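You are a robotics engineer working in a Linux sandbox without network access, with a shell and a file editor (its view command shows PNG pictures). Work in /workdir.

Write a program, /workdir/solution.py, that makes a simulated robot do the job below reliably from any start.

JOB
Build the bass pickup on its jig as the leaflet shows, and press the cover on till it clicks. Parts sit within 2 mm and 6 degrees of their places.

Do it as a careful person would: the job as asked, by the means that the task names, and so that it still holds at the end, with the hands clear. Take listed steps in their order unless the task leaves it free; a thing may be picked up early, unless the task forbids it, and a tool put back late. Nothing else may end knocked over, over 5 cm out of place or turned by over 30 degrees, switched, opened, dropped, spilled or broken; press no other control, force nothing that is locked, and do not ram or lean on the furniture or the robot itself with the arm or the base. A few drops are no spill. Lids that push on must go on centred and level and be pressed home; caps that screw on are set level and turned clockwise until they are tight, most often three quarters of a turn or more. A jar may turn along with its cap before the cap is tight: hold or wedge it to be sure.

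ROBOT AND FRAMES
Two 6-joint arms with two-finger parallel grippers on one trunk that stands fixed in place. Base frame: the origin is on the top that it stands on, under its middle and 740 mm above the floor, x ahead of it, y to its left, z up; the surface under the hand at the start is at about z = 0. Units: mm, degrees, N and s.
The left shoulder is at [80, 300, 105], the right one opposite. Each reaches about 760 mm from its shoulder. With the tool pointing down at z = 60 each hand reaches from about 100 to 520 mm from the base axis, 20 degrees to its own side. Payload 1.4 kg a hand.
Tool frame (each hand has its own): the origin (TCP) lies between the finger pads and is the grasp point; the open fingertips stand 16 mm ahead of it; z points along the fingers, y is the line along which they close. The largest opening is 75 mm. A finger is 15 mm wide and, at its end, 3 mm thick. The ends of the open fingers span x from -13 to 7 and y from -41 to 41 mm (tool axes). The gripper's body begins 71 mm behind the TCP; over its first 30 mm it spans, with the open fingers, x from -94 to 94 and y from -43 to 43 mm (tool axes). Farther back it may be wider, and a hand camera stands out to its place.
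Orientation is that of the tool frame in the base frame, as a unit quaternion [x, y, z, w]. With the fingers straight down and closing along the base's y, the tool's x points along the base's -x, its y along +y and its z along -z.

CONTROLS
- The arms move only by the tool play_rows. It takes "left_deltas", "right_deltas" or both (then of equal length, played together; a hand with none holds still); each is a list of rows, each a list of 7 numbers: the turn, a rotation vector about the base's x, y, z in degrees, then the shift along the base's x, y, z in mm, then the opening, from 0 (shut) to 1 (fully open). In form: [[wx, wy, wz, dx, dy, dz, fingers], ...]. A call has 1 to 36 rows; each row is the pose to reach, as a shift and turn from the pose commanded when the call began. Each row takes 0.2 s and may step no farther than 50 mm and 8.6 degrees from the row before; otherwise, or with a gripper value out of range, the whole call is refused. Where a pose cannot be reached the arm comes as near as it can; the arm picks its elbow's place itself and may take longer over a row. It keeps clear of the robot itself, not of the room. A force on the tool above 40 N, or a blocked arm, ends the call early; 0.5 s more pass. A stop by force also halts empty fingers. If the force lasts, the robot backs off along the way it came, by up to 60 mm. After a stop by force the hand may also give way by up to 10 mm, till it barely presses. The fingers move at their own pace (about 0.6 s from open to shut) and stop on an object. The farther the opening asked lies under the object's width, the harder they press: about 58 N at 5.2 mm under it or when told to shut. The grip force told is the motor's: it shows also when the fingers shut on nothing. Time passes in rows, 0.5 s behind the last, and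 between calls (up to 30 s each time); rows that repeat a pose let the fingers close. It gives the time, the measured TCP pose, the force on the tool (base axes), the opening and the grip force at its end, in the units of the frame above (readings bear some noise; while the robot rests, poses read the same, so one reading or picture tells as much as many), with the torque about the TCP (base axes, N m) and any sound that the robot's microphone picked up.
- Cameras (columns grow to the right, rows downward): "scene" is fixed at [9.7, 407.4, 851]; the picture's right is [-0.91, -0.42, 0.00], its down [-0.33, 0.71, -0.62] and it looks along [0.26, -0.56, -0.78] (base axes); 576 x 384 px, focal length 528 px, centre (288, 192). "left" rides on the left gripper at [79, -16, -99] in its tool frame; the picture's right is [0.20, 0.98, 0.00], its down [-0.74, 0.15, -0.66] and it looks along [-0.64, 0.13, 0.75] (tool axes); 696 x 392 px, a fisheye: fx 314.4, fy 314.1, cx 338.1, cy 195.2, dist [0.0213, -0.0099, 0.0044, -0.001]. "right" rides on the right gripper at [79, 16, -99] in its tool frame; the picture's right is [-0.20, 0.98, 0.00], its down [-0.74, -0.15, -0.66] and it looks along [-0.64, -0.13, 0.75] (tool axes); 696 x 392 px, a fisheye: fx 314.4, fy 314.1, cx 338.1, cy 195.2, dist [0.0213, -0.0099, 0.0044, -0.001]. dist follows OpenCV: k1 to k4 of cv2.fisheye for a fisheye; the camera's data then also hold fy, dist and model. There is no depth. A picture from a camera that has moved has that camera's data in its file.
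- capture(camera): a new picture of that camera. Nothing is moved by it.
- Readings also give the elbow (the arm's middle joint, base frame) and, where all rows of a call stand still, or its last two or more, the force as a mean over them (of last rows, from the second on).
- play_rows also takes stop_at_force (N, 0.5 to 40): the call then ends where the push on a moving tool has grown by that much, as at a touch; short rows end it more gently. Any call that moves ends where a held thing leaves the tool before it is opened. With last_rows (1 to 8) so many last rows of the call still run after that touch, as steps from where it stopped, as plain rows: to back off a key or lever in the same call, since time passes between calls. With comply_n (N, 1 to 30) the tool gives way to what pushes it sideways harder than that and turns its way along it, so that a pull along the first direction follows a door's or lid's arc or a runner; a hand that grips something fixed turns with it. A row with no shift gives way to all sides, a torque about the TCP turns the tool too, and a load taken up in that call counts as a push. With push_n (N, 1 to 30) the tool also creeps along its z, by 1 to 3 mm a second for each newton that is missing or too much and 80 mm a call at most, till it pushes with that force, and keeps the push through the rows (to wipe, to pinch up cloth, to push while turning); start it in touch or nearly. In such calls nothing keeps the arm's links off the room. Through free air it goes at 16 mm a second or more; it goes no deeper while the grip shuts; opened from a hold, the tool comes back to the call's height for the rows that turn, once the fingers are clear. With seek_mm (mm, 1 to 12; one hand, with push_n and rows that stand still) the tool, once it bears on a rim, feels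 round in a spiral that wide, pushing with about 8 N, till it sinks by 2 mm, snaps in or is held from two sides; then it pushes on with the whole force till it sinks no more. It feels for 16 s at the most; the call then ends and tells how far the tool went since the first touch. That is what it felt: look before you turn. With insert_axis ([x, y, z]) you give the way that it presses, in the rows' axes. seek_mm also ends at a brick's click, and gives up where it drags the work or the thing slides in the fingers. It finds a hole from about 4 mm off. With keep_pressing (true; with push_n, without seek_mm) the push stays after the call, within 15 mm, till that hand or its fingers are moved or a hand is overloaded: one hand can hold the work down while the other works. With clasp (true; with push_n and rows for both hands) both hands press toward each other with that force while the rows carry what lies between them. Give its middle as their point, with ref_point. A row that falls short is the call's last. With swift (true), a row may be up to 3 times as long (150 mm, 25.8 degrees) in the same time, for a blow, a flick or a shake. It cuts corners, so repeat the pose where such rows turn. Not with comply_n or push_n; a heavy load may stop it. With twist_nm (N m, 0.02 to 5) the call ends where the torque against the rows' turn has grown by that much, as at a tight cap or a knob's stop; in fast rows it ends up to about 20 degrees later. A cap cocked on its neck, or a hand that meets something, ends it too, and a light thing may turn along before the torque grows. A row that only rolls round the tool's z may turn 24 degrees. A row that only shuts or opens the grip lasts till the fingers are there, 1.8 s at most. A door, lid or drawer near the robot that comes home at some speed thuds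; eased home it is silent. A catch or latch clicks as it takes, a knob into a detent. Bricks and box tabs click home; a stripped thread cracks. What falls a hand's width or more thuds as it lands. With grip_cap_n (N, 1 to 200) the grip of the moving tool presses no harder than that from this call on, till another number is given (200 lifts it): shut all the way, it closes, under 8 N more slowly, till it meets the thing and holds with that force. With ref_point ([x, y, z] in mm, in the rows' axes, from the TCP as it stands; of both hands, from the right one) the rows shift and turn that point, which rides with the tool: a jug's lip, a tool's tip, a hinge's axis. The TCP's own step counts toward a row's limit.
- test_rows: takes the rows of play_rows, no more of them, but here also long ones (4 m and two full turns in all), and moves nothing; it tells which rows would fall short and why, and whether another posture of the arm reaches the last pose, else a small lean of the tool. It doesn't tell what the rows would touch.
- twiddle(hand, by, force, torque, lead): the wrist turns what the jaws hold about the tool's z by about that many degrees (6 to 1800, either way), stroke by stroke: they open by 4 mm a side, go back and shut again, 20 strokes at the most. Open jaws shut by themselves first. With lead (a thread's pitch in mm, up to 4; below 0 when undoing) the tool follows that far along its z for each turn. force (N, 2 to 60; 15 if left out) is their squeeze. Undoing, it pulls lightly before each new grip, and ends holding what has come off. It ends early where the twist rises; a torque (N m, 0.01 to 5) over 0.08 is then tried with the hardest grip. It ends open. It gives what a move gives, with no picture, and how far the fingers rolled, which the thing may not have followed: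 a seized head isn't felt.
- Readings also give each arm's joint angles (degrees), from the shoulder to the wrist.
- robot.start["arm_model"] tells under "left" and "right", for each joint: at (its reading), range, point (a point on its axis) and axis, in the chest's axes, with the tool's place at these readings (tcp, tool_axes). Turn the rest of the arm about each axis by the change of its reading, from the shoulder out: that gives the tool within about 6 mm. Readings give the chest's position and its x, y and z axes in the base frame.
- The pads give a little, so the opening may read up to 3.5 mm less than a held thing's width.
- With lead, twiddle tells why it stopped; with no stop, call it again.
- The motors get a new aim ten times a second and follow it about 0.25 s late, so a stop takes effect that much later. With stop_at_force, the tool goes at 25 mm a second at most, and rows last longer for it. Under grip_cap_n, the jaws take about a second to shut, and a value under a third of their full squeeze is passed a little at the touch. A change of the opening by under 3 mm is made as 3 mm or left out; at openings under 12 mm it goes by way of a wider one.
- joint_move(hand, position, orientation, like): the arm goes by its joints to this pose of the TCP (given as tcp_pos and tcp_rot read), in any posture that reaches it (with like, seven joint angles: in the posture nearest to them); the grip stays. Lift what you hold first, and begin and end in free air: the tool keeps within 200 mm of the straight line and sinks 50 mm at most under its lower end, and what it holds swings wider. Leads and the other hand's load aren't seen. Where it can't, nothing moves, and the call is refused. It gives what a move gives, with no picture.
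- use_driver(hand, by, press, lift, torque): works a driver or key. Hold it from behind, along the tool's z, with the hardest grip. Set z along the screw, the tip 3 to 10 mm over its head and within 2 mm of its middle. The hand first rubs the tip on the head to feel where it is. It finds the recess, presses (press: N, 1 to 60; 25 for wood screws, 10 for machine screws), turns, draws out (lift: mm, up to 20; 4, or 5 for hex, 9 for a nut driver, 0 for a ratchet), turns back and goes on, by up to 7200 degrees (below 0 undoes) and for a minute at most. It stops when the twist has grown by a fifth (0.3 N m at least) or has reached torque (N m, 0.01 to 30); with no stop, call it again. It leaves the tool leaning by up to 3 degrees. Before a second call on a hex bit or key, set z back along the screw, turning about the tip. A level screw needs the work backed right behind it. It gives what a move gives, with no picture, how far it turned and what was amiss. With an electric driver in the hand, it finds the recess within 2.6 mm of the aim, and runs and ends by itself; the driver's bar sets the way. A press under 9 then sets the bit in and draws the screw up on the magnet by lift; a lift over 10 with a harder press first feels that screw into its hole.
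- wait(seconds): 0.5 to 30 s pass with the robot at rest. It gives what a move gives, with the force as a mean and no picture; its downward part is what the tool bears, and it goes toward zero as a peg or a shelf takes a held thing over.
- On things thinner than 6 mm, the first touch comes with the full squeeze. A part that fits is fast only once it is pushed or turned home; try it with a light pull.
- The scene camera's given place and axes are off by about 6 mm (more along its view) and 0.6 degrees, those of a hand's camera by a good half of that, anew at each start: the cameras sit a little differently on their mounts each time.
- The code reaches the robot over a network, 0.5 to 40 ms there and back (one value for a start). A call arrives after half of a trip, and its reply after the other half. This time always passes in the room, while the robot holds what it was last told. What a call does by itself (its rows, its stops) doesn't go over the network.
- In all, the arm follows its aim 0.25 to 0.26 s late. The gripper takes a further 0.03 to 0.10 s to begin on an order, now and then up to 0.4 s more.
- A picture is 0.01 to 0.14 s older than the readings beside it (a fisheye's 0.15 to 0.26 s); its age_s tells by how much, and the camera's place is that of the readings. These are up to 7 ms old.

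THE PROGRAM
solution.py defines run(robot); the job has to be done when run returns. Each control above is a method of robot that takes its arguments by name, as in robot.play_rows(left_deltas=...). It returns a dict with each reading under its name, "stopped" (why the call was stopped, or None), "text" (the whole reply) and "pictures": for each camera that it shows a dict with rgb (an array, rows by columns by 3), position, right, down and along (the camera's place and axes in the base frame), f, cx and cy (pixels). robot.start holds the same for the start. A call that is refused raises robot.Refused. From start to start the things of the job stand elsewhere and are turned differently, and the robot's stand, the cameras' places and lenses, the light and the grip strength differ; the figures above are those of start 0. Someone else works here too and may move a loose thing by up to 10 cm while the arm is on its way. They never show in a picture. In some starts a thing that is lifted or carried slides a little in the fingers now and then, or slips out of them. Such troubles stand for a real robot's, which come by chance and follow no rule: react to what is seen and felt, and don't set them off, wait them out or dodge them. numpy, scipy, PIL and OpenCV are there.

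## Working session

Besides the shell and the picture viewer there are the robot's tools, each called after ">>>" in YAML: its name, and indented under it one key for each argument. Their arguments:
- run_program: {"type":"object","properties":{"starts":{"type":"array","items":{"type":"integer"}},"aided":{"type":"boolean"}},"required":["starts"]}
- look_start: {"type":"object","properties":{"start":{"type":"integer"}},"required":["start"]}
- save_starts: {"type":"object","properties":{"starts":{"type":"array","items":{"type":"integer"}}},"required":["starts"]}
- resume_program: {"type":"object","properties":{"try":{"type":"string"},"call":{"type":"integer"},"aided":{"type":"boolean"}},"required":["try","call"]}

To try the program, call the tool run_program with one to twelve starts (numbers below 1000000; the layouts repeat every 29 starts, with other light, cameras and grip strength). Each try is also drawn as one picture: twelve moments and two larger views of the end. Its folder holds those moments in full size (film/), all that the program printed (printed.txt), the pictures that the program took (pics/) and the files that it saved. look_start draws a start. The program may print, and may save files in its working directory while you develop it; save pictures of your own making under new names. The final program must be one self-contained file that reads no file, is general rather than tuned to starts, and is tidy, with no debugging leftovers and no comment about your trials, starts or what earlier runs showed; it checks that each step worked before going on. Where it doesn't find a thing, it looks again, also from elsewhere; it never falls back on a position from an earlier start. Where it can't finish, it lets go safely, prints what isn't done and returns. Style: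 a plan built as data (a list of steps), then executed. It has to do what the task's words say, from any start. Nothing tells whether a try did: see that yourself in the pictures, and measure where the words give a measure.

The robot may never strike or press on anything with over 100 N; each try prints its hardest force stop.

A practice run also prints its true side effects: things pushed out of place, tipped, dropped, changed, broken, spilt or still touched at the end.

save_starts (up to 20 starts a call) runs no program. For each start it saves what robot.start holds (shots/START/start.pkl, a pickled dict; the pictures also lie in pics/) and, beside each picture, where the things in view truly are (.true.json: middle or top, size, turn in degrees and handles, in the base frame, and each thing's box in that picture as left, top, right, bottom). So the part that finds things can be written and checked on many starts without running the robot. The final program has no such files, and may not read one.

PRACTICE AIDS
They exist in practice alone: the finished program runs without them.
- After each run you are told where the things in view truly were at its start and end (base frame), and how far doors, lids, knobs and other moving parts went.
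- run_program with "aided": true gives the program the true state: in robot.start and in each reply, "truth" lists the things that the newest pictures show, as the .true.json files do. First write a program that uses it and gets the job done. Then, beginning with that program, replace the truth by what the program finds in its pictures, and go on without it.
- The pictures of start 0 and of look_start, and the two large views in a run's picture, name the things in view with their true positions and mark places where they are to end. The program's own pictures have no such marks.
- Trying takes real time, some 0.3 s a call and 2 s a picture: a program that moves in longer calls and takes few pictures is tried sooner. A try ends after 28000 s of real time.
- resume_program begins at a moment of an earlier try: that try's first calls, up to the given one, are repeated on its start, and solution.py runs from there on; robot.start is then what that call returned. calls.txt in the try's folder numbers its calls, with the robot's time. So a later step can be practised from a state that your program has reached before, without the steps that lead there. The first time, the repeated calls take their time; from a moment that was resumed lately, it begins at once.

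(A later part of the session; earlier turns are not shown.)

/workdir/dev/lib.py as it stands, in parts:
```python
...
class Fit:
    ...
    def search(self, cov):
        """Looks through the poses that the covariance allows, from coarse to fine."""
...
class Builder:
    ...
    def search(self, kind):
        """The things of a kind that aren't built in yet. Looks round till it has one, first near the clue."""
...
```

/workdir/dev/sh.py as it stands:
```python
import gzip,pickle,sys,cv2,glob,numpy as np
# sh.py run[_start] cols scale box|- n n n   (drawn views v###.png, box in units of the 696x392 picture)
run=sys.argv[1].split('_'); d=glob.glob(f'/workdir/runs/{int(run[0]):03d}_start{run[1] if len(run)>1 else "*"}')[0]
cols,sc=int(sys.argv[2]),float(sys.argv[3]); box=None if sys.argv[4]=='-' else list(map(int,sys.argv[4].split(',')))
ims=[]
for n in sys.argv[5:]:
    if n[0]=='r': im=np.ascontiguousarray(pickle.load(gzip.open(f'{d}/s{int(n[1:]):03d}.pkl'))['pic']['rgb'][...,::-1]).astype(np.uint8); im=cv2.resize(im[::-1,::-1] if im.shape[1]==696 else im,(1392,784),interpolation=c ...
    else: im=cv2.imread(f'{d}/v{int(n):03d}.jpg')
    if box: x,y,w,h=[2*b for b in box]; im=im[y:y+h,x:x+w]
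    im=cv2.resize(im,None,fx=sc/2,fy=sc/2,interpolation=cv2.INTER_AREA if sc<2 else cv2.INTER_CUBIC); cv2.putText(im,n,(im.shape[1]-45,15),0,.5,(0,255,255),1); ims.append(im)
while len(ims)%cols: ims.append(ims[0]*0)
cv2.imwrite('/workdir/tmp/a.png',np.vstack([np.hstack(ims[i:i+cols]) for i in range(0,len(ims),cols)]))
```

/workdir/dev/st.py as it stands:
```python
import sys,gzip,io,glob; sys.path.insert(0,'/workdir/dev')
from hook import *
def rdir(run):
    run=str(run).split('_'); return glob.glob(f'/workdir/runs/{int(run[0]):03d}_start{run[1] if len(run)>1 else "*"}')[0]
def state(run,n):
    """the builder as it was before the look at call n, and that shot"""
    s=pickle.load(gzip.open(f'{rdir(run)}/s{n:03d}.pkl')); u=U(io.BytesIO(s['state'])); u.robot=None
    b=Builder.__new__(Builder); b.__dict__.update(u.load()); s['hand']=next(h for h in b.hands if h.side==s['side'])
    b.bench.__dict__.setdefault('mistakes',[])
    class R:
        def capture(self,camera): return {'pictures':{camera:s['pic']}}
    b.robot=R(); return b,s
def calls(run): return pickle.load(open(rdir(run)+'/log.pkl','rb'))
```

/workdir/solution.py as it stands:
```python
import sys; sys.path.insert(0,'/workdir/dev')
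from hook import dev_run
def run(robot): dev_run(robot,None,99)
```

```bash
cd /workdir; cat > dev/rep.py <<'E'
# rep.py run [starts]: a few lines a try
import sys,glob,re
for d in sorted(glob.glob(f'/workdir/runs/{int(sys.argv[1]):03d}_start*')):
    if len(sys.argv)>2 and d.split('start')[1] not in sys.argv[2:]: continue
    out=''; short=0
    for l in open(d+'/dev.txt'):
        w=l.split(); n,k=w[0],w[1]
        if k=='STEP': out+=f' [{n}]' if w[2] in('1','2','6','14') else ''
        elif k=='TAKE':
            m=re.search(r'TAKE (\w+).*\] t(\d+) (\w)\w+ r(\d+)',l); out+=f' {m[1][:2]}{m[3].upper()}{m[4]}'+(f't{m[2]}' if int(m[2])>3 else '')
        elif k=='PUT' and '[' in l: out+='~'
        elif k=='SEATED': out+='+'
        elif k=='SHORT': short+=1; out+='' if out.endswith('^') else '^'
        elif k=='PRINT' and 'Trying' in l: out+=f' <{n} '+re.sub(r'the |\(stopped in row \d+ \(\w+ hand\): ','',l.split('again: ')[1].strip())[:44]+'>'
        elif k=='HEARD' and w[2]!='None': out+=f' {w[2]}@'+str(max(map(float,re.findall(r'float64\(([\d.]+)',l))))
        elif k=='PRINT': out+=' DONE' if 'clicked' in l else ' STOPPED'
        elif k=='END': out+=f' {n}c {w[2]}s'
    print(d[14:],out if len(out)<700 else out[:560]+' ... '+out[-120:])
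E
grep -A14 "^336 STEP" runs/015_start2/dev.txt | cut -c1-130 | head -8;  python3 - <<'E'
import sys; sys.path.insert(0,'dev')
from st import *
for run,rng in (('15_2',range(343,351)),('15_6',range(497,504))):
  L=calls(run)
  for i in rng:
    n,kw,r=L[i-1]
    if n=='play_rows': print(i,np.round(kw['right_deltas'][-1],1)[:6],r['right_tcp_pos'],r['right_ft_force'],r['right_joint angles'])
E
python3 dev/sh.py 15_2 2 1 - 338 352
```

```text
336 STEP 10 fit ('pole piece 5',) tNone
336 TAKE pole piece [ 457. -157.   11.] t0 right r422 grip [ 0.  0. 30.] [ 0.  0. 13.] 22.5
338   look r 0.4s po84 po84
350   HEARD None STOP stopped in row 2 (right hand): the arm was blocked (hand on something outside); the commanded pose is now th
350 PRINT Trying again: the right arm stopped (stopped in row 2 (right hand): the arm was blocked (hand on something outside); the
350 RECOVER
352   look r 0.3s po90 po84
352 TAKE pole piece [ 457. -157.   11.] t0 right r422 grip [ 0.  0. 30.] [ 0.  0. 13.] 22.5
343 [-0.   0.3  0.1  1.   0.2 -5. ] [464.7, -156.9, 52.5] [-6.0, -1.3, 7.9] [19.0, 47.7, 0.0, 53.5, 77.4, 88.3, -2.1]
344 [-1.2  3.4  0.1  1.7  0.6 -9.3] [467.6, -155.5, 51.4] [0.0, 1.4, 11.5] [19.1, 52.8, 0.0, 45.0, 83.3, 88.5, -1.9]
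345 [-0.3  1.3  0.3 -1.  -0.1 -8.4] [466.7, -155.9, 52.1] [-9.6, -2.1, 12.1] [19.3, 54.0, 0.0, 42.8, 85.2, 88.8, -1.9]
346 [ 0.2  0.7  0.2 -0.3  0.3 -8.9] [466.5, -155.9, 52.0] [-10.0, -1.3, 15.3] [19.3, 54.3, 0.0, 42.4, 85.6, 88.8, -1.9]
347 [  0.2   0.7   0.2  -0.1   0.2 -19.5] [466.6, -155.6, 51.1] [-5.0, 1.1, 22.4] [19.3, 53.9, 0.0, 43.2, 84.9, 88.8, -1.8]
348 [  0.1   0.7   0.2  -0.1   0.1 -16.6] [466.3, -155.8, 47.8] [-14.3, -3.1, 24.4] [19.3, 54.5, 0.0, 42.9, 85.1, 88.8, -1.8]
349 [  0.4   0.4   0.3   0.    0.2 -13.9] [464.7, -156.1, 44.9] [-11.7, -0.8, 28.8] [19.3, 54.7, 0.0, 43.5, 84.9, 88.9, -1.7]
350 [  0.5  -0.1   0.3   1.5   0.6 -11.4] [457.9, -159.2, 55.5] [2.0, 1.3, 2.2] [19.5, 53.2, 0.0, 43.9, 86.7, 89.7, -1.0]
497 [-0.2 -0.1 -0.3  1.  -0.4 -8.3] [459.8, -252.2, 48.4] [-1.3, -0.5, 11.1] [7.1, 40.8, 0.0, 66.6, 72.1, 90.5, -0.6]
498 [-0.3  0.5  0.   0.7 -0.5 -6.7] [460.0, -252.5, 47.8] [-4.8, -0.4, 11.6] [7.1, 40.8, 0.0, 66.6, 72.0, 90.4, -1.0]
499 [-0.3  0.5 -0.2  0.6 -0.4 -6.2] [460.3, -252.6, 47.4] [-11.1, -0.4, 12.5] [7.0, 40.9, 0.0, 66.6, 71.9, 90.3, -1.1]
500 [ -0.4   0.5  -0.4   0.   -0.3 -15.9] [460.5, -252.5, 46.6] [-11.9, -1.1, 16.2] [7.0, 41.0, 0.0, 66.7, 71.8, 90.3, -1.0]
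501 [ -0.3   0.4  -0.3   0.1  -0.3 -13.8] [460.6, -252.7, 45.6] [-12.4, -1.9, 22.5] [7.0, 41.1, 0.0, 66.7, 71.7, 90.3, -1.1]
502 [ -0.3   0.4  -0.3   0.   -0.1 -12.9] [460.3, -251.6, 42.5] [-11.8, -1.4, 24.5] [7.1, 41.1, 0.0, 67.3, 71.1, 90.1, -1.0]
503 [ -0.5   0.3  -0.3   0.3  -0.7 -10.3] [464.2, -251.9, 17.2] [1.7, 0.2, 1.5] [7.0, 44.8, 0.0, 67.1, 69.2, 90.6, 0.0]
```

View /workdir/tmp/a.png

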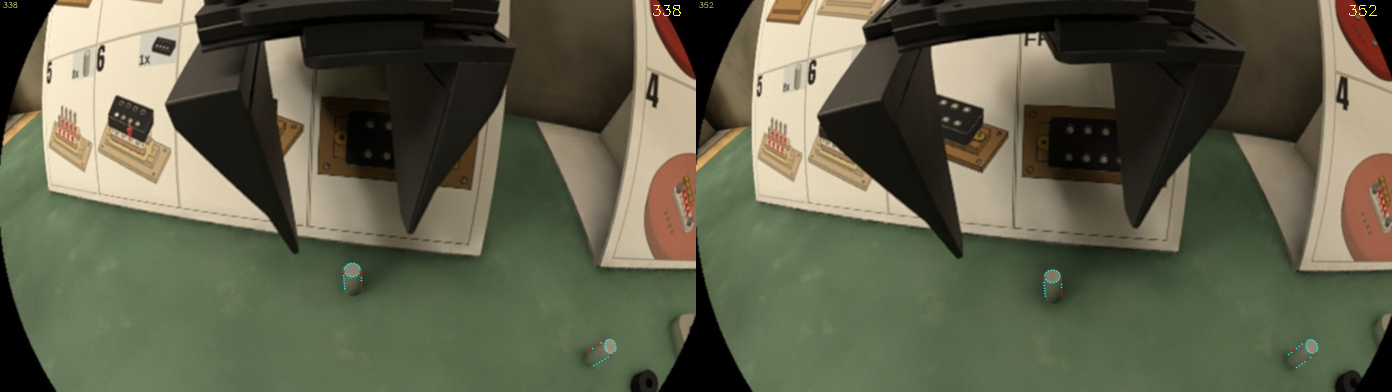

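```bash
cd /workdir; ls; wc -l src/*; cat build.sh; cat src/10_geometry.py src/20_shapes.py
```

```text
build.sh
dev
pics
runs
shots
solution.py
src
start0
tmp
  123 src/10_geometry.py
  204 src/20_shapes.py
  183 src/30_pictures.py
  189 src/40_filter.py
  349 src/50_bench.py
  142 src/60_hand.py
  463 src/70_builder.py
 1653 total
#!/bin/bash
# build.sh final | build.sh [checkpoint|-] [stop]: joins the sources; the development build runs them through dev/hook.py
cd /workdir; cat src/[0-9]*.py > dev/lib.py
if [ "$1" = final ]; then cp dev/lib.py solution.py; else
ck=None; [ -n "$1" ] && [ "$1" != - ] && ck="'/workdir/runs/$1.pkl'"
printf "import sys; sys.path.insert(0,'/workdir/dev')\nfrom hook import dev_run\ndef run(robot): dev_run(robot,$ck,${2:-99})\n" > solution.py; fi
python3 -c "import sys; sys.path.insert(0,'dev'); import hook"
"""Builds the bass pickup on its jig: base plate, bar, two coils, eight poles, cover.

The hand cameras find the parts by colour and fit their outlines to the edges in the pictures. One Kalman filter
holds the parts' poses together with the errors of both arms, so that every picture also calibrates the arm that
took it. Lengths are in mm, poses are 4 x 4 matrices, and a twist is a rotation vector (radians) and a shift.
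"""
import contextlib
import itertools
import re
from dataclasses import dataclass

import cv2
import numpy as np
from scipy.linalg import block_diag
from scipy.spatial import ConvexHull
from scipy.spatial.distance import cdist
from scipy.spatial.transform import Rotation

DEG = np.pi / 180
UP = np.array([0., 0., 1.])


# ---------------------------------------------------------------- geometry

def rot(v):
    return cv2.Rodrigues(np.asarray(v, float).reshape(3))[0]


def rotvec(T):
    return Rotation.from_matrix(T[:3, :3]).as_rotvec()


def pose(R=np.eye(3), p=(0, 0, 0)):
    T = np.eye(4)
    T[:3, :3], T[:3, 3] = R, p
    return T


def flat(x=0., y=0., z=0., yaw=0.):
    """A level pose; yaw in degrees."""
    return pose(rot(UP * yaw * DEG), (x, y, z))


def inv(T):
    return pose(T[:3, :3].T, -T[:3, :3].T @ T[:3, 3])


def apply(T, P):
    return np.asarray(P, float) @ T[:3, :3].T + T[:3, 3]


def step_of(twist):
    return pose(rot(twist[:3]), twist[3:6])


def twist_of(T):
    return np.r_[rotvec(T), T[:3, 3]]


def adjoint(T):
    """Carries a twist from T's frame to the frame that T is given in."""
    R = T[:3, :3]
    return np.block([[R, np.zeros((3, 3))], [np.cross(T[:3, 3], R.T).T, R]])


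def unit(v):
    v = np.asarray(v, float)
    return v / (np.linalg.norm(v, axis=-1, keepdims=True) + 1e-12)


def raised(T, height):
    return flat(z=height) @ T


def heading(T):
    return np.arctan2(T[1, 0], T[0, 0]) / DEG


def tilt(T):
    return np.arccos(np.clip(T[2, 2], -1, 1)) / DEG


def spread(turn, shift):
    """Covariance of a twist from standard deviations in degrees and mm, each one number or three."""
    return np.diag(np.r_[np.ones(3) * turn * DEG, np.ones(3) * shift] ** 2)


DOWN = pose(np.diag([-1., 1., -1.]))


# ---------------------------------------------------------------- convex solids: rows of plane normals and offsets

def prism(lx, ly, r, z0, z1, centre=(0, 0)):
    a = np.arange(16) * np.pi / 8 if r else np.arange(4) * np.pi / 2
    n = np.c_[np.cos(a), np.sin(a), 0 * a]
    d = np.abs(n[:, :2]) @ [lx / 2 - r, ly / 2 - r] + r + n[:, :2] @ centre
    return np.vstack([np.c_[n, d], [0, 0, 1, z1], [0, 0, -1, -z0]])


def hull(corners):
    planes = np.unique(ConvexHull(corners).equations.round(3), axis=0)
    return planes * [1, 1, 1, -1]


def moved(solids, T):
    normals = [s[:, :3] @ T[:3, :3].T for s in solids]
    return [np.c_[n, s[:, 3] + n @ T[:3, 3]] for n, s in zip(normals, solids)]


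def gap(points, solids):
    """Roughly the least distance from the points to the solids; below zero inside."""
    return min((points @ s[:, :3].T - s[:, 3]).max(1).min() for s in solids)


def hidden(points, eye, solids, grow=0.):
    """Which points lie behind one of the solids, each grown by a margin."""
    hit = np.zeros(len(points), bool)
    for s in solids:
        room = s[:, 3:] + grow - s[:, :3] @ points.T
        rate = s[:, :3] @ (eye - points).T
        t = room / np.where(np.abs(rate) < 1e-9, 1e-9, rate)
        hit |= np.where(rate < 0, t, 0).max(0) < np.where(rate >= 0, t, 1).min(0)
    return hit


# ---------------------------------------------------------------- shapes: origin under the middle, x along the length

# What is known of an edge: nothing, or its inside is lighter, darker, redder, yellower or of another hue.
ANY, LIGHT, DARK, WARM, YELLOW, HUE = range(6)
CORNERS = [(i, j) for i in (-1, 1) for j in (-1, 1)]


def rounded(lx, ly, r, n, centre=(0, 0)):
    """Points and normals round a rectangle with round corners; n counts them per long side, short side and corner."""
    points, normals = [], []
    for k, signs in enumerate(((1, 1), (-1, 1), (-1, -1), (1, -1))):
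        c = np.array([lx / 2 - r, ly / 2 - r]) * signs
        for a in (k + (np.arange(n[2]) + .5) / max(n[2], 1)) * np.pi / 2:
            normals.append([np.cos(a), np.sin(a)])
            points.append(c + r * np.array(normals[-1]))
        out = np.array([np.cos((k + 1) * np.pi / 2), np.sin((k + 1) * np.pi / 2)])
        end = c * ((-1, 1) if k % 2 == 0 else (1, -1))
        for t in (np.arange(n[k % 2]) + .5) / max(n[k % 2], 1):
            points.append(c + t * (end - c) + r * out)
            normals.append(out)
    return np.array(points) + centre, np.array(normals)


class Shape:
    """The edges that a thing shows, the solids that it fills and some points of its plain surface."""

    def __init__(self, size=(0, 0, 0)):
        self.size = np.array(size, float)
        self.edges = np.zeros((0, 12))    # point, direction, outward direction, kind, facing, weight
        self.flanks = np.zeros((0, 6))    # of upright cylinders: x, y, z, radius, kind, weight
        self.solids, self.skin = [], np.zeros((0, 3))

    def add(self, points, along, out, kind, facing=0, weight=1.):
        """Facing is 1 for edges that count only on the camera's side of the thing, -1 only on the far side."""
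        rest = [np.broadcast_to(v, points.shape) for v in (along, out, (kind, facing, weight))]
        self.edges = np.vstack([self.edges, np.hstack([points, *rest])])

    def level(self, points, normals, z, kind, facing=0, weight=1.):
        out = np.c_[normals, np.zeros(len(points))]
        self.add(np.c_[points, np.full(len(points), z)], np.cross(UP, out), out, kind, facing, weight)

    def block(self, lx, ly, r, z0, z1, n, near, far, foot=None, centre=(0, 0), keep=None):
        points, normals = rounded(lx, ly, r, n, centre)
        if keep:
            points, normals = points[keep(*points.T)], normals[keep(*points.T)]
        for z, kind, facing, weight in ((z1, near, 1, 1), (z1, far, -1, 1), (z0, foot, 1, .5)):
            if kind is not None:
                self.level(points, normals, z, kind, facing, weight)
        self.solids.append(prism(lx, ly, r, z0, z1, centre))

    def ring(self, x, y, z, r, kind, n=3, weight=1.):
        self.level(*rounded(2 * r, 2 * r, r, (0, 0, n), (x, y)), z, kind, 0, weight)

    def flank(self, x, y, r, z0, z1, kind, n, weight=1.):
        rows = [(x, y, z, r, kind, weight) for z in z0 + (np.arange(n) + .5) / n * (z1 - z0)]
        self.flanks = np.vstack([self.flanks, rows])

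    def pin(self, x, y, r, z0, z1):
        self.flank(x, y, r, z0, z1, ANY, 3, .5)
        self.solids.append(prism(2 * r, 2 * r, r, z0, z1, (x, y)))

    def paint(self, xs, ys, z):
        self.skin = np.vstack([self.skin, list(itertools.product(xs, ys, [z]))])

    def outline(self, eye):
        """The rows of edges as seen from the eye, and which of them count from there."""
        side = np.sum(unit(eye - self.edges[:, :3]) * self.edges[:, 6:9], 1)
        facing = self.edges[:, 10]
        counts = np.where(facing > 0, side > .12, facing * side >= 0)
        f = np.repeat(self.flanks, 2, 0)
        d = eye[:2] - f[:, :2]
        far = np.linalg.norm(d, axis=1)
        a = np.arctan2(d[:, 1], d[:, 0]) + (-1) ** np.arange(len(f)) * np.arccos(np.minimum(f[:, 3] / far, 1))
        out = np.c_[np.cos(a), np.sin(a), 0 * a]
        sides = np.c_[f[:, :3] + out * f[:, 3:4], 0 * out + UP, out, f[:, 4], 0 * a, f[:, 5]]
        return np.vstack([self.edges, sides]), np.r_[counts, far > 5 * f[:, 3]]


def jig_shape(lx=159.2, ly=79.1, h=8.6, pad_x=127.1, pad_y=40.9, top=19.3, screw_x=71, screw_y=31):
    s = Shape((lx, ly, top))
    s.block(lx, ly, 0, 0, h, (28, 14, 0), LIGHT, WARM)
    s.block(pad_x, pad_y, 0, h, top, (22, 8, 0), LIGHT, None, DARK)
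    for i, j in CORNERS:
        s.ring(i * screw_x, j * screw_y, h, 3.3, ANY, 2, .5)
    for i in (-1, 1):
        s.pin(i * 56.5, 0, 1.9, top, 26)
    s.paint(np.linspace(-60, 60, 7), (-32, 32), h)
    s.paint(np.linspace(-45, 45, 5), (-10, 10), top)
    return s


def rack_shape(lx=149.7, ly=63.6, h=16):
    s = Shape((lx, ly, h))
    s.block(lx, ly, 0, 0, h, (24, 10, 0), LIGHT, WARM)
    for x, y in itertools.product((-51, -17, 17, 51), (-18, 18)):
        s.ring(x, y, h, 5.35, DARK, 2)
    s.paint((-68, -34, 0, 34, 68), (-22, -9, 9, 22), h)
    return s


def stand_shape(lx=124.5, ly=99.5, h=4.9, block_x=-27.5, block_lx=35.4, block_ly=75.5, top=16.9):
    s = Shape((lx, ly, h))
    s.block(lx, ly, 0, 0, h, (20, 16, 0), LIGHT, WARM)
    s.block(block_lx, block_ly, 0, h, top, (6, 12, 0), LIGHT, None, DARK, (block_x, 0))
    s.solids.append(prism(12.5, 57, 0, h, 15, (47.5, 0)))
    for i in (-1, 1):
        s.ring(23, i * 43, h, 3.3, ANY, 2)
    s.paint((-54, 0, 15, 30), (-30, -10, 10, 30), h)
    s.paint((-36, -20), (-25, 0, 25), top)
    return s


def plate_shape(lx=101.8, ly=55.5, r=5.3, h=2.3, ears=127.9, ear_y=15.8, hole_x=56.5, post_x=40.9, post_y=15, seat=9.2):
    s = Shape((ears, ly, h))
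    s.block(lx, ly, r, 0, h, (26, 14, 3), LIGHT, YELLOW, keep=lambda x, y: abs(y) > 10)
    s.block(ears, ear_y, 6, 0, h, (40, 1, 3), LIGHT, YELLOW, keep=lambda x, y: abs(x) > 53)
    for i in (-1, 1):
        s.ring(i * hole_x, 0, h, 2.2, DARK, 2)
    for i, j in CORNERS:
        s.block(7.5, 7.5, 3.75, h, seat, (0, 0, 3), LIGHT, None, DARK, (i * post_x, j * post_y))
        s.flank(i * post_x, j * post_y, 3.75, h, seat, DARK, 2, .5)
        s.pin(i * post_x, j * post_y, 1.9, seat, 18)
    s.paint(np.linspace(-30, 30, 5), (-22, -5, 5, 22), h)
    s.paint((-48, 48), (-22, -6, 6, 22), h)
    return s


def bar_shape(lx=69.8, ly=18.7, h=6):
    s = Shape((lx, ly, h))
    s.block(lx, ly, 0, 0, h, (22, 7, 0), LIGHT, ANY, DARK)
    s.paint(np.linspace(-30, 30, 7), (-5, 0, 5), h)
    return s


def coil_shape(lx=94.9, ly=19, h=12, inner=9.5, outer=28.5, r=4.95, end=41, end_r=2.1):
    s = Shape((lx, ly, h))
    s.block(lx, ly, ly / 2, 0, h, (20, 0, 4), LIGHT, LIGHT)
    for i in (-1, 1):
        s.ring(i * inner, 0, h, r, DARK)
        s.ring(i * outer, 0, h, r, DARK)
        s.ring(i * end, 0, h, end_r, DARK, 2)
    s.paint((-36, -19, 0, 19, 36), (-4, 0, 4), h)
    return s


def pole_shape(r=4.75, h=22.1, rim=4.05, foot=4.5):
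    s = Shape((2 * r, 2 * r, h))
    for radius, z, facing, weight in ((rim, h, 1, 1.3), (rim, h, -1, 1), (foot, 0, 1, .7)):
        s.level(*rounded(2 * radius, 2 * radius, radius, (0, 0, 4)), z, HUE, facing, weight)
    s.solids.append(prism(2 * r, 2 * r, r, 0, h))
    s.flank(0, 0, r, 1, h - 1, HUE, 7, .7)
    s.paint((-1.3, 1.3), (-1.3, 1.3), h - 2)
    return s


def cover_shape(lx=101.9, ly=55.4, r=5.4, h=21.7, inner=9.5, outer=28.5, row=15, hole=5.4):
    s = Shape((lx, ly, h))
    s.block(lx, ly, r, 0, h, (24, 12, 3), ANY, DARK, DARK)
    for x, y in itertools.product((-outer, -inner, inner, outer), (-row, row)):
        s.ring(x, y, h, hole, ANY, 2, .7)
    s.paint((-43, -19, 0, 19, 43), (-22, -4, 4, 22), h)
    return s


def fingers_shape(width):
    """The outline of the open fingers as their camera sees it, in the tool frame."""
    s = Shape()
    for side in (-1, 1):
        for a, b, out, n in (((-8.2, 0, 13.5), (-57, 2.5, -45), (0, -1, 0), 14),
                             ((7, 0, 16), (-8.2, 0, 13.5), (0, -1, 1), 4),
                             ((7.4, 2.9, 16), (7.6, 7.7, -11.9), (0, 1, 0), 8),
                             ((7.6, 7.7, -11.9), (7.8, 23.5, -50), (0, 1, 0), 12)):
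            a, b = (np.add(p, (0, width / 2, 0)) * (1, side, 1) for p in (a, b))
            s.add(np.linspace(a, b, n + 4)[2:-2], unit(b - a), unit(out) * (1, side, 1), DARK)
    return s


OPEN = 75.
TIP = 16 * UP    # of the fingers, in the tool frame
FINGER_SECTIONS = ((16, -7, 3), (-12, -31, 7.7), (-50, -60, 23.5), (-72, -60, 23.5))    # z, back x, thickness
FINGER = [np.array([(x, y, z) for z, back, thick in pair for x in (back, 7.6) for y in (0, thick)], float)
          for pair in itertools.pairwise(FINGER_SECTIONS)]
PALM = np.array(list(itertools.product((-60, 15), (-62, 62), (-105, -68))), float)
CAMERA = np.array(list(itertools.product((60, 100), (-38, 38), (-135, -80))), float)
FINGER_SOLIDS, PALM_SOLID, CAMERA_SOLID = [hull(c) for c in FINGER], hull(PALM), hull(CAMERA)


def hand_solids(width):
    """Fingers and palm in the tool frame."""
    return [s for side in (-1, 1)
            for s in moved(FINGER_SOLIDS, pose(np.diag([1., side, 1.]), (0, side * width / 2, 0)))] + [PALM_SOLID]


def hand_points(width):
    """Points all over the fingers, the palm and the camera in the tool frame."""
    def filled(corners, *counts):
        grid = corners.reshape(2, 2, 2, 3)
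        for axis, n in enumerate(counts):
            grid = np.linspace(grid.take(0, axis), grid.take(1, axis), n, axis=axis)
        return grid.reshape(-1, 3)
    finger = np.vstack([filled(c, n, 6, 2) for c, n in zip(FINGER, (8, 5, 2))]) + (0, width / 2, 0)
    return np.vstack([finger, finger * (1, -1, 1), filled(PALM, 4, 6, 2), filled(CAMERA, 3, 4, 3)])
```

```bash
cd /workdir; cat src/30_pictures.py src/40_filter.py
```

```text
# ---------------------------------------------------------------- pictures

MAT, PINE, WALNUT, BRASS, CREAM, BLACK, SLATE, STEEL, OTHER = range(9)
CUES = np.array([(.33, .33, .33), (-.33, -.33, -.33), (1, -1, 0), (0, .68, -1)])    # from LIGHT to YELLOW


class View:
    """A picture of a hand camera, in linear light and scaled so that the green mat has the colour (1, 1, 1)."""

    def __init__(self, picture):
        light = (np.asarray(picture["rgb"], np.float32) / 255) ** 2
        r, g, b = cv2.split(cv2.blur(light, (5, 5)))
        green = (g > 1.2 * r) & (g > 1.1 * b) & (g > .02)
        light /= np.median(light[green], 0) if green.mean() > .01 else np.float32([.13, .19, .12])
        self.light = light
        self.size = np.array(light.shape[1::-1])
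        self.focal = np.array([picture["f"], picture["fy"]])
        self.centre = np.array([picture["cx"], picture["cy"]]) - .5
        self.dist = np.array(picture["dist"])
        axes = np.transpose([picture["right"], picture["down"], picture["along"]])
        self.given = pose(Rotation.from_matrix(axes).as_matrix(), picture["position"])
        self.slopes = {}
        r, g, b = cv2.split(np.log(cv2.GaussianBlur(light, (0, 0), .8) + .02))
        red, blue = r - g, b - g
        self.colours = np.select(
            [(red < .17) & (np.abs(blue) < .25) & (g > -1.8), (red > .5) & (blue < -.8), red > 1.6,
             (red > 1.08) & (blue < -.15), (red > .7) & (blue < -.15), (g < -1.15) & (blue > .05),
             (blue > red - .08) & (blue > .25), (g > .3) & (red > .4) & (blue < red - .38), red < .7],
            [MAT, BRASS, OTHER, WALNUT, PINE, BLACK, SLATE, CREAM, STEEL], OTHER).astype(np.uint8)

    def bend(self, angle):
        s, k = angle * angle, self.dist
        return 1 + s * (k[0] + s * (k[1] + s * (k[2] + s * k[3])))

    def pixels(self, points):
        """Pixels of points that are given in the camera's frame."""
        r = np.hypot(points[..., 0], points[..., 1]) + 1e-9
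        angle = np.minimum(np.arctan2(r, points[..., 2]), 1.5)
        return points[..., :2] * (angle * self.bend(angle) / r)[..., None] * self.focal + self.centre

    def rays(self, uv):
        m = (np.asarray(uv, float) - self.centre) / self.focal
        angle = r = np.linalg.norm(m, axis=-1, keepdims=True) + 1e-9
        for _ in range(4):
            angle = r / self.bend(angle)
        return np.concatenate([m / r * np.sin(angle), np.cos(angle)], -1)

    def inside(self, uv):
        in_lens = np.linalg.norm((uv - self.centre) / self.focal, axis=-1) < 1.06
        return in_lens & (uv > 5).all(-1) & (uv < self.size - 6).all(-1)

    def colour_at(self, uv):
        u, v = np.clip(uv.round(), 0, self.size - 1).astype(int).T
        return self.colours[v, u]

    def slope(self, blur):
        """Gradients of brightness and of redness."""
        if blur not in self.slopes:
            rgb = self.light + .03
            both = np.dstack([30 * np.log(rgb.mean(2)), 39 * np.log(rgb[..., 0] / rgb[..., 1])])
            both = cv2.GaussianBlur(both, (0, 0), blur) * np.float32(np.hypot(blur, .9) * .31)
            self.slopes[blur] = np.dstack([cv2.Sobel(both, -1, 1, 0), cv2.Sobel(both, -1, 0, 1)])
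        return self.slopes[blur]

    def edges_near(self, uv, normals, kinds, reach):
        """The offset along each normal to the best edge within reach, and that edge's strength."""
        s = np.arange(-int(2 * reach) - 5, int(2 * reach) + 6) / 2
        profile = 0
        for aside in (-.7, .7):
            at = (uv + aside * normals[:, ::-1] * (1, -1))[:, None] + s[:, None] * normals[:, None]
            profile = profile + cv2.remap(self.light, at.astype(np.float32), None, cv2.INTER_CUBIC) / 2
        x = np.arange(-4, 5) / 2
        kernel = x * np.exp(-x * x)
        windows = np.lib.stride_tricks.sliding_window_view(profile, 9, axis=1)
        rise = windows @ (kernel / (kernel @ x))
        colour = np.maximum(windows.mean(3), 0) + .03
        level, plain = colour.mean(2), np.sqrt((rise ** 2).mean(2))
        hue = np.hypot(.38 * plain, .7 * level * np.ptp(rise / colour, axis=2))
        response = np.choose(kinds[:, None], [plain, *np.moveaxis(-rise @ CUES.T, 2, 0), hue])
        before, at, after, s = response[:, :-2], response[:, 1:-1], response[:, 2:], s[5:-5]
        strength = np.where((at >= before) & (at > after), 50 * np.maximum(at, 0) / np.sqrt(level[:, 1:-1]), 0)
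        best = np.arange(len(uv)), np.argmax(np.sqrt(strength) * np.exp(-.7 * (s / reach) ** 2), 1)
        bow = np.minimum(before[best] - 2 * at[best] + after[best], -1e-6)
        return s[best[1]] + np.clip((before[best] - after[best]) / bow / 4, -.5, .5), strength[best]


class Fit:
    """A shape at a pose C in the camera's frame, to be drawn onto the edges in the picture."""

    def __init__(self, view, shape, C, blockers=()):
        self.view, self.shape, self.blockers = view, shape, blockers
        self.share, self.information = 0., np.zeros((6, 6))
        self.set(C)

    def in_sight(self, points, own=()):
        eye = inv(self.C)[:3, 3]
        seen = self.view.inside(self.view.pixels(apply(self.C, points)))
        seen[seen] = ~hidden(points[seen], eye, own, -.15)
        ahead = apply(self.C, points[seen] + 3 * unit(eye - points[seen]))
        seen[seen] = ~hidden(ahead, np.zeros(3), self.blockers, .8)
        return seen

    def set(self, C):
        self.C = C
        rows, counts = self.shape.outline(inv(C)[:3, 3])
        rows = rows[counts]
        seen = self.in_sight(rows[:, :3], self.shape.solids)
        self.exposed = seen.sum() / max(len(rows), 1)
        self.points, self.along, self.out = np.split(rows[seen, :9], 3, axis=1)
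        self.kinds, self.weights = rows[seen, 9].astype(int), rows[seen, 11]

    def image(self):
        """Pixels of the edge points, their outward normals, and how a twist of the shape moves them along these."""
        def pixels(shift):
            return self.view.pixels(apply(self.C, self.points + .05 * shift))
        uv = pixels(0)
        normals = unit(pixels(self.along) - uv)[:, ::-1] * (1, -1)
        normals *= np.where(np.sum(normals * (pixels(self.out) - uv), 1) < 0, -1, 1)[:, None]
        g = np.stack([np.sum((pixels(axis) - uv) * normals, 1) / .05 for axis in np.eye(3)], 1)
        return uv, normals, np.c_[np.cross(self.points, g), g]

    def search(self, cov):
        """Looks through the poses that the covariance allows, from coarse to fine."""
        dice = np.random.default_rng(0)
        while len(self.points) >= 8:
            _, normals, J = self.image()
            doubt = np.sqrt(np.mean(np.sum(J @ cov * J, 1)))
            if doubt < 1.3:
                return
            twists = dice.standard_normal((int(np.clip(150 * doubt, 300, 1500)), 6)) @ np.linalg.cholesky(cov).T * 1.3
            twists[0] = 0
            some = np.linspace(0, len(J) - 1, min(90, len(J))).astype(int)
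            points = self.points[some] @ Rotation.from_rotvec(twists[:, :3]).as_matrix().transpose(0, 2, 1)
            uv = self.view.pixels(apply(self.C, points + twists[:, None, 3:]).astype(np.float32))
            g = cv2.remap(self.view.slope(1.2 if doubt < 3 else 2 if doubt < 7 else 3.5),
                          uv.astype(np.float32), None, cv2.INTER_LINEAR)
            nu, nv = normals[some].T
            light, warm = g[..., 0] * nu + g[..., 2] * nv, g[..., 1] * nu + g[..., 3] * nv
            plain = light ** 2 + warm ** 2
            match = np.choose(self.kinds[some], [plain, np.minimum(light, 0) ** 2, np.maximum(light, 0) ** 2,
                                                 2 * np.minimum(warm, 0) ** 2, plain, plain + warm ** 2])
            score = match / ((g * g).sum(2) + 100) @ self.weights[some]
            self.set(self.C @ step_of(twists[score.argmax()]))
            cov = cov / 4

    def refine(self, expected, cov, reaches=(3, 2, 1.5, 1.5)):
        """Weighs the edges against the expected pose. A seventh unknown is how far bright areas bleed."""
        prior = np.linalg.inv(block_diag(cov, .25 ** 2))
        for reach in reaches:
            if len(self.points) < 8:
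                return
            uv, normals, J = self.image()
            J = np.c_[J, np.take([0, 1, -1, 1, 0, 0], self.kinds)]
            offset, strength = self.view.edges_near(uv, normals, self.kinds, reach)
            so_far, x = np.r_[twist_of(inv(expected) @ self.C), 0], np.zeros(7)
            for _ in range(5):
                misfit = offset - J @ x
                w = self.weights * strength ** 2 / (strength ** 2 + 9) / (1 + (misfit / (.3 * reach)) ** 2) / .45 ** 2
                H = J.T * w @ J
                x = np.linalg.solve(H + prior, J.T @ (w * offset) - prior @ so_far)
            self.C = self.C @ step_of(x)
        self.good = (np.abs(misfit) < np.where(self.kinds == HUE, 1.3, .8)) & (strength > 1.5)
        self.share = self.weights @ self.good / self.weights.sum()
        self.information = H[:6, :6] - np.outer(H[:6, 6], H[:6, 6]) / (H[6, 6] + prior[6, 6])

    def run(self, cov):
        expected = self.C
        self.search(cov)
        self.refine(expected, cov)
        return self

    def coloured(self, colours, unseen):
        """The share of the plain surface in sight that has one of these colours."""
        skin = self.shape.skin[self.in_sight(self.shape.skin)]
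        if not len(skin):
            return unseen
        return np.isin(self.view.colour_at(self.view.pixels(apply(self.C, skin))), colours).mean()

    def covers(self, rays):
        """Which of these rays of the camera meet the shape."""
        return hidden(900 * rays, np.zeros(3), moved(self.shape.solids, self.C), 1)


# ---------------------------------------------------------------- what is known, and how well

class Filter:
    """One Gaussian over the errors of all its members. A member has a slot in it and takes corrections by shift()."""

    def __init__(self):
        self.cov, self.members = np.zeros((0, 0)), []

    def join(self, member, cov):
        member.slot = np.arange(len(cov)) + len(self.cov)
        self.cov = block_diag(self.cov, cov)
        self.members.append(member)

    def leave(self, member):
        self.members.remove(member)
        self.cov = np.delete(np.delete(self.cov, member.slot, 0), member.slot, 1)
        for other in self.members:
            other.slot = other.slot - len(member.slot) * (other.slot[0] > member.slot[0])

    def select(self, slot):
        return np.eye(len(self.cov))[slot]

    def of(self, G):
        return G @ self.cov @ G.T

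    def change(self, slot, G, noise):
        """The errors in the slot become G times all errors, plus noise."""
        self.cov[slot] = G @ self.cov
        self.cov[:, slot] = self.cov @ G.T
        self.cov[np.ix_(slot, slot)] += noise

    def loosen(self, slot, noise):
        self.change(slot, self.select(slot), noise)

    def learn(self, G, cov, outcome, information):
        """G times the errors had this covariance; a measurement with this information has put it at the outcome."""
        cross = self.cov @ G.T
        correction = cross @ np.linalg.solve(cov, outcome)
        self.cov -= cross @ information @ np.linalg.solve(np.eye(len(cov)) + cov @ information, cross.T)
        self.cov = (self.cov + self.cov.T) / 2
        for member in self.members:
            member.shift(correction[member.slot])

    def measure(self, G, value, noise):
        cov = self.of(G)
        self.learn(G, cov, cov @ np.linalg.solve(cov + noise, value), np.linalg.inv(noise))


class Chain:
    """The six joints of an arm as the robot describes them; angles in radians."""
    JOINTS = [0, 1, 3, 4, 5, 6]
    MARGINS = np.array([(5, -5), (5, -5), (24, -5), (3, -3), (5, -5), (7, -7)]) * DEG

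    def __init__(self, start, side):
        model = start["arm_model"][side]
        chest = pose(np.transpose(start["chest axes"]), start["chest position"])
        self.at, self.limits = (np.array(model[key])[self.JOINTS] * DEG for key in ("at", "range"))
        self.limits += self.MARGINS
        self.points = apply(chest, np.array(model["point"])[self.JOINTS])
        self.axes = unit(np.array(model["axis"])[self.JOINTS] @ chest[:3, :3].T)
        self.tool = chest @ pose(Rotation.from_matrix(np.transpose(model["tool_axes"])).as_matrix(), model["tcp"])
        self.foot = self.points[0] * (1, 1, 0)

    def forward(self, q):
        """The tool's pose, the joints' twists as columns, and the joints' places."""
        R, t, axes, points = np.eye(3), np.zeros(3), [], []
        for axis, point, angle in zip(self.axes, self.points, q - self.at):
            axes.append(R @ axis)
            points.append(R @ point + t)
            R = R @ rot(axis * angle)
            t = points[-1] - R @ point
        return pose(R, t) @ self.tool, np.c_[axes, np.cross(points, axes)].T, np.array(points)

    def bearing(self, point):
        return np.arctan2(*(point - self.foot)[1::-1]) / DEG

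    def solve(self, T, guess=None):
        """Joint angles for a pose, or None."""
        q = guess
        if q is None:
            q, swing = self.at.copy(), self.bearing(T[:3, 3]) - self.bearing(self.tool[:3, 3])
            q[0] += swing * DEG * np.sign(self.axes[0, 2])
            roll = heading(T @ inv(self.tool)) - swing
            q[5] += ((roll + 180) % 360 - 180) * DEG * np.sign(self.axes[5, 2])
        scale = np.array([200, 200, 200, 1, 1, 1])
        for _ in range(25):
            now, twists, _ = self.forward(q)
            back = inv(now)
            error = twist_of(back @ T) * scale
            if np.linalg.norm(error) < .02:
                return q
            J = scale[:, None] * (adjoint(back) @ twists)
            change = np.linalg.solve(J.T @ J + 10 * np.eye(6), J.T @ error)
            q = q + change * min(1, .4 / np.abs(change).max())
        return None

    def allows(self, q):
        return q is not None and (q > self.limits[:, 0]).all() and (q < self.limits[:, 1]).all()


class ArmModel:
    """Where an arm's tool and camera truly are, given its readings."""
    STAND, ZERO, SAG, PLAY, HERE, MOUNT = (slice(6 * i, 6 * i + 6) for i in range(6))

    def __init__(self, start, side, known):
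        self.side, self.known, self.chain = side, known, Chain(start, side)
        self.errors = np.zeros(36)
        self.errors[self.SAG] = np.array([0, .06, .05, .6, .6, 0]) * DEG    # per N m
        self.errors[self.PLAY] = np.array([.1, .02, .02, .03, .06, .03]) * DEG
        self.unexplained = spread(.1, .35)
        known.join(self, block_diag(spread(.7, 9), np.diag((np.array([1, 1, 1, 2.5, 2.5, 2]) * DEG) ** 2),
                                    np.diag((np.array([.01, .06, .15, .3, .5, .01]) * DEG) ** 2),
                                    np.eye(6) * (.025 * DEG) ** 2, self.unexplained, spread(.45, 3.5)))
        self.q, self.slack, self.read, self.mounts = None, np.zeros(6), None, []
        self.note(start)

    def shift(self, correction):
        self.errors += correction

    def note(self, reply):
        """Takes in the readings of a reply."""
        self.width = reply[self.side + "_grip_width"]
        self.force = np.array(reply[self.side + "_ft_force"])
        read = pose(Rotation.from_quat(reply[self.side + "_tcp_rot"]).as_matrix(), reply[self.side + "_tcp_pos"])
        if self.read is not None and np.allclose(read, self.read):
            return
        told = np.array(reply[self.side + "_joint angles"])[Chain.JOINTS] * DEG
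        q = self.chain.solve(read, told)
        if q is None or np.abs(q - told).max() > 4 * DEG:
            q = told
        if self.read is not None:
            self.slack = np.clip(self.slack + (q - self.q) / np.maximum(self.errors[self.PLAY], .03 * DEG), -1, 1)
            kept = np.exp(-.02 - np.linalg.norm(twist_of(inv(self.read) @ read) * (200, 200, 200, 1, 1, 1)) / 100)
            slot = self.slot[self.HERE]
            self.errors[self.HERE] *= kept
            self.known.change(slot, kept * self.known.select(slot), (1 - kept ** 2) * self.unexplained)
        self.read, self.q = read, q

    def torques(self, q):
        """Gravity's torque on each joint, from rough masses at the elbow, the wrist and the hand."""
        tool, twists, points = self.chain.forward(q)
        total = np.zeros(6)
        for at, kg, joints in ((points[2], .9, 2), (points[3], .7, 3), (points[4], .4, 4),
                               (apply(tool, -100 * UP), .8, 6)):
            total[:joints] += (np.r_[np.cross(at, -UP), -UP] @ twists)[:joints] * kg * .00981
        return total

    def correction(self, q, slack):
        """What turns the read pose at these joint angles into the true one."""
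        e, foot = self.errors, pose(p=self.chain.foot)
        bent = q + e[self.ZERO] + e[self.SAG] * self.torques(q) - e[self.PLAY] * slack
        return foot @ step_of(e[self.STAND]) @ inv(foot) @ self.chain.forward(bent)[0] @ inv(self.chain.forward(q)[0])

    @property
    def tool(self):
        return self.correction(self.q, self.slack) @ self.read @ step_of(self.errors[self.HERE])

    @property
    def mount(self):
        nominal = self.mounts[0] @ step_of(np.mean([twist_of(inv(self.mounts[0]) @ m) for m in self.mounts], 0))
        return nominal @ step_of(self.errors[self.MOUNT])

    @property
    def camera(self):
        return self.tool @ self.mount

    def reading_for(self, T, guess=None):
        """The reading and its joint angles, or None for these, when the tool truly is at T."""
        T = T @ inv(step_of(self.errors[self.HERE]))
        read = inv(self.correction(self.q, 0)) @ T
        for _ in range(3):
            guess = self.chain.solve(read, guess)
            if guess is None:
                break
            read = inv(self.correction(guess, self.slack)) @ T
        return read, guess

    def tool_errors(self):
        """The tool's twist in its own frame as a linear function of the filter's errors."""
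        into = adjoint(inv(self.tool))
        joints = into @ self.chain.forward(self.q)[1]
        G = np.hstack([into @ adjoint(pose(p=self.chain.foot)), joints, joints * self.torques(self.q),
                       -joints * self.slack, np.eye(6), np.zeros((6, 6))])
        return G @ self.known.select(self.slot)

    def mount_errors(self):
        return self.known.select(self.slot[self.MOUNT])
```

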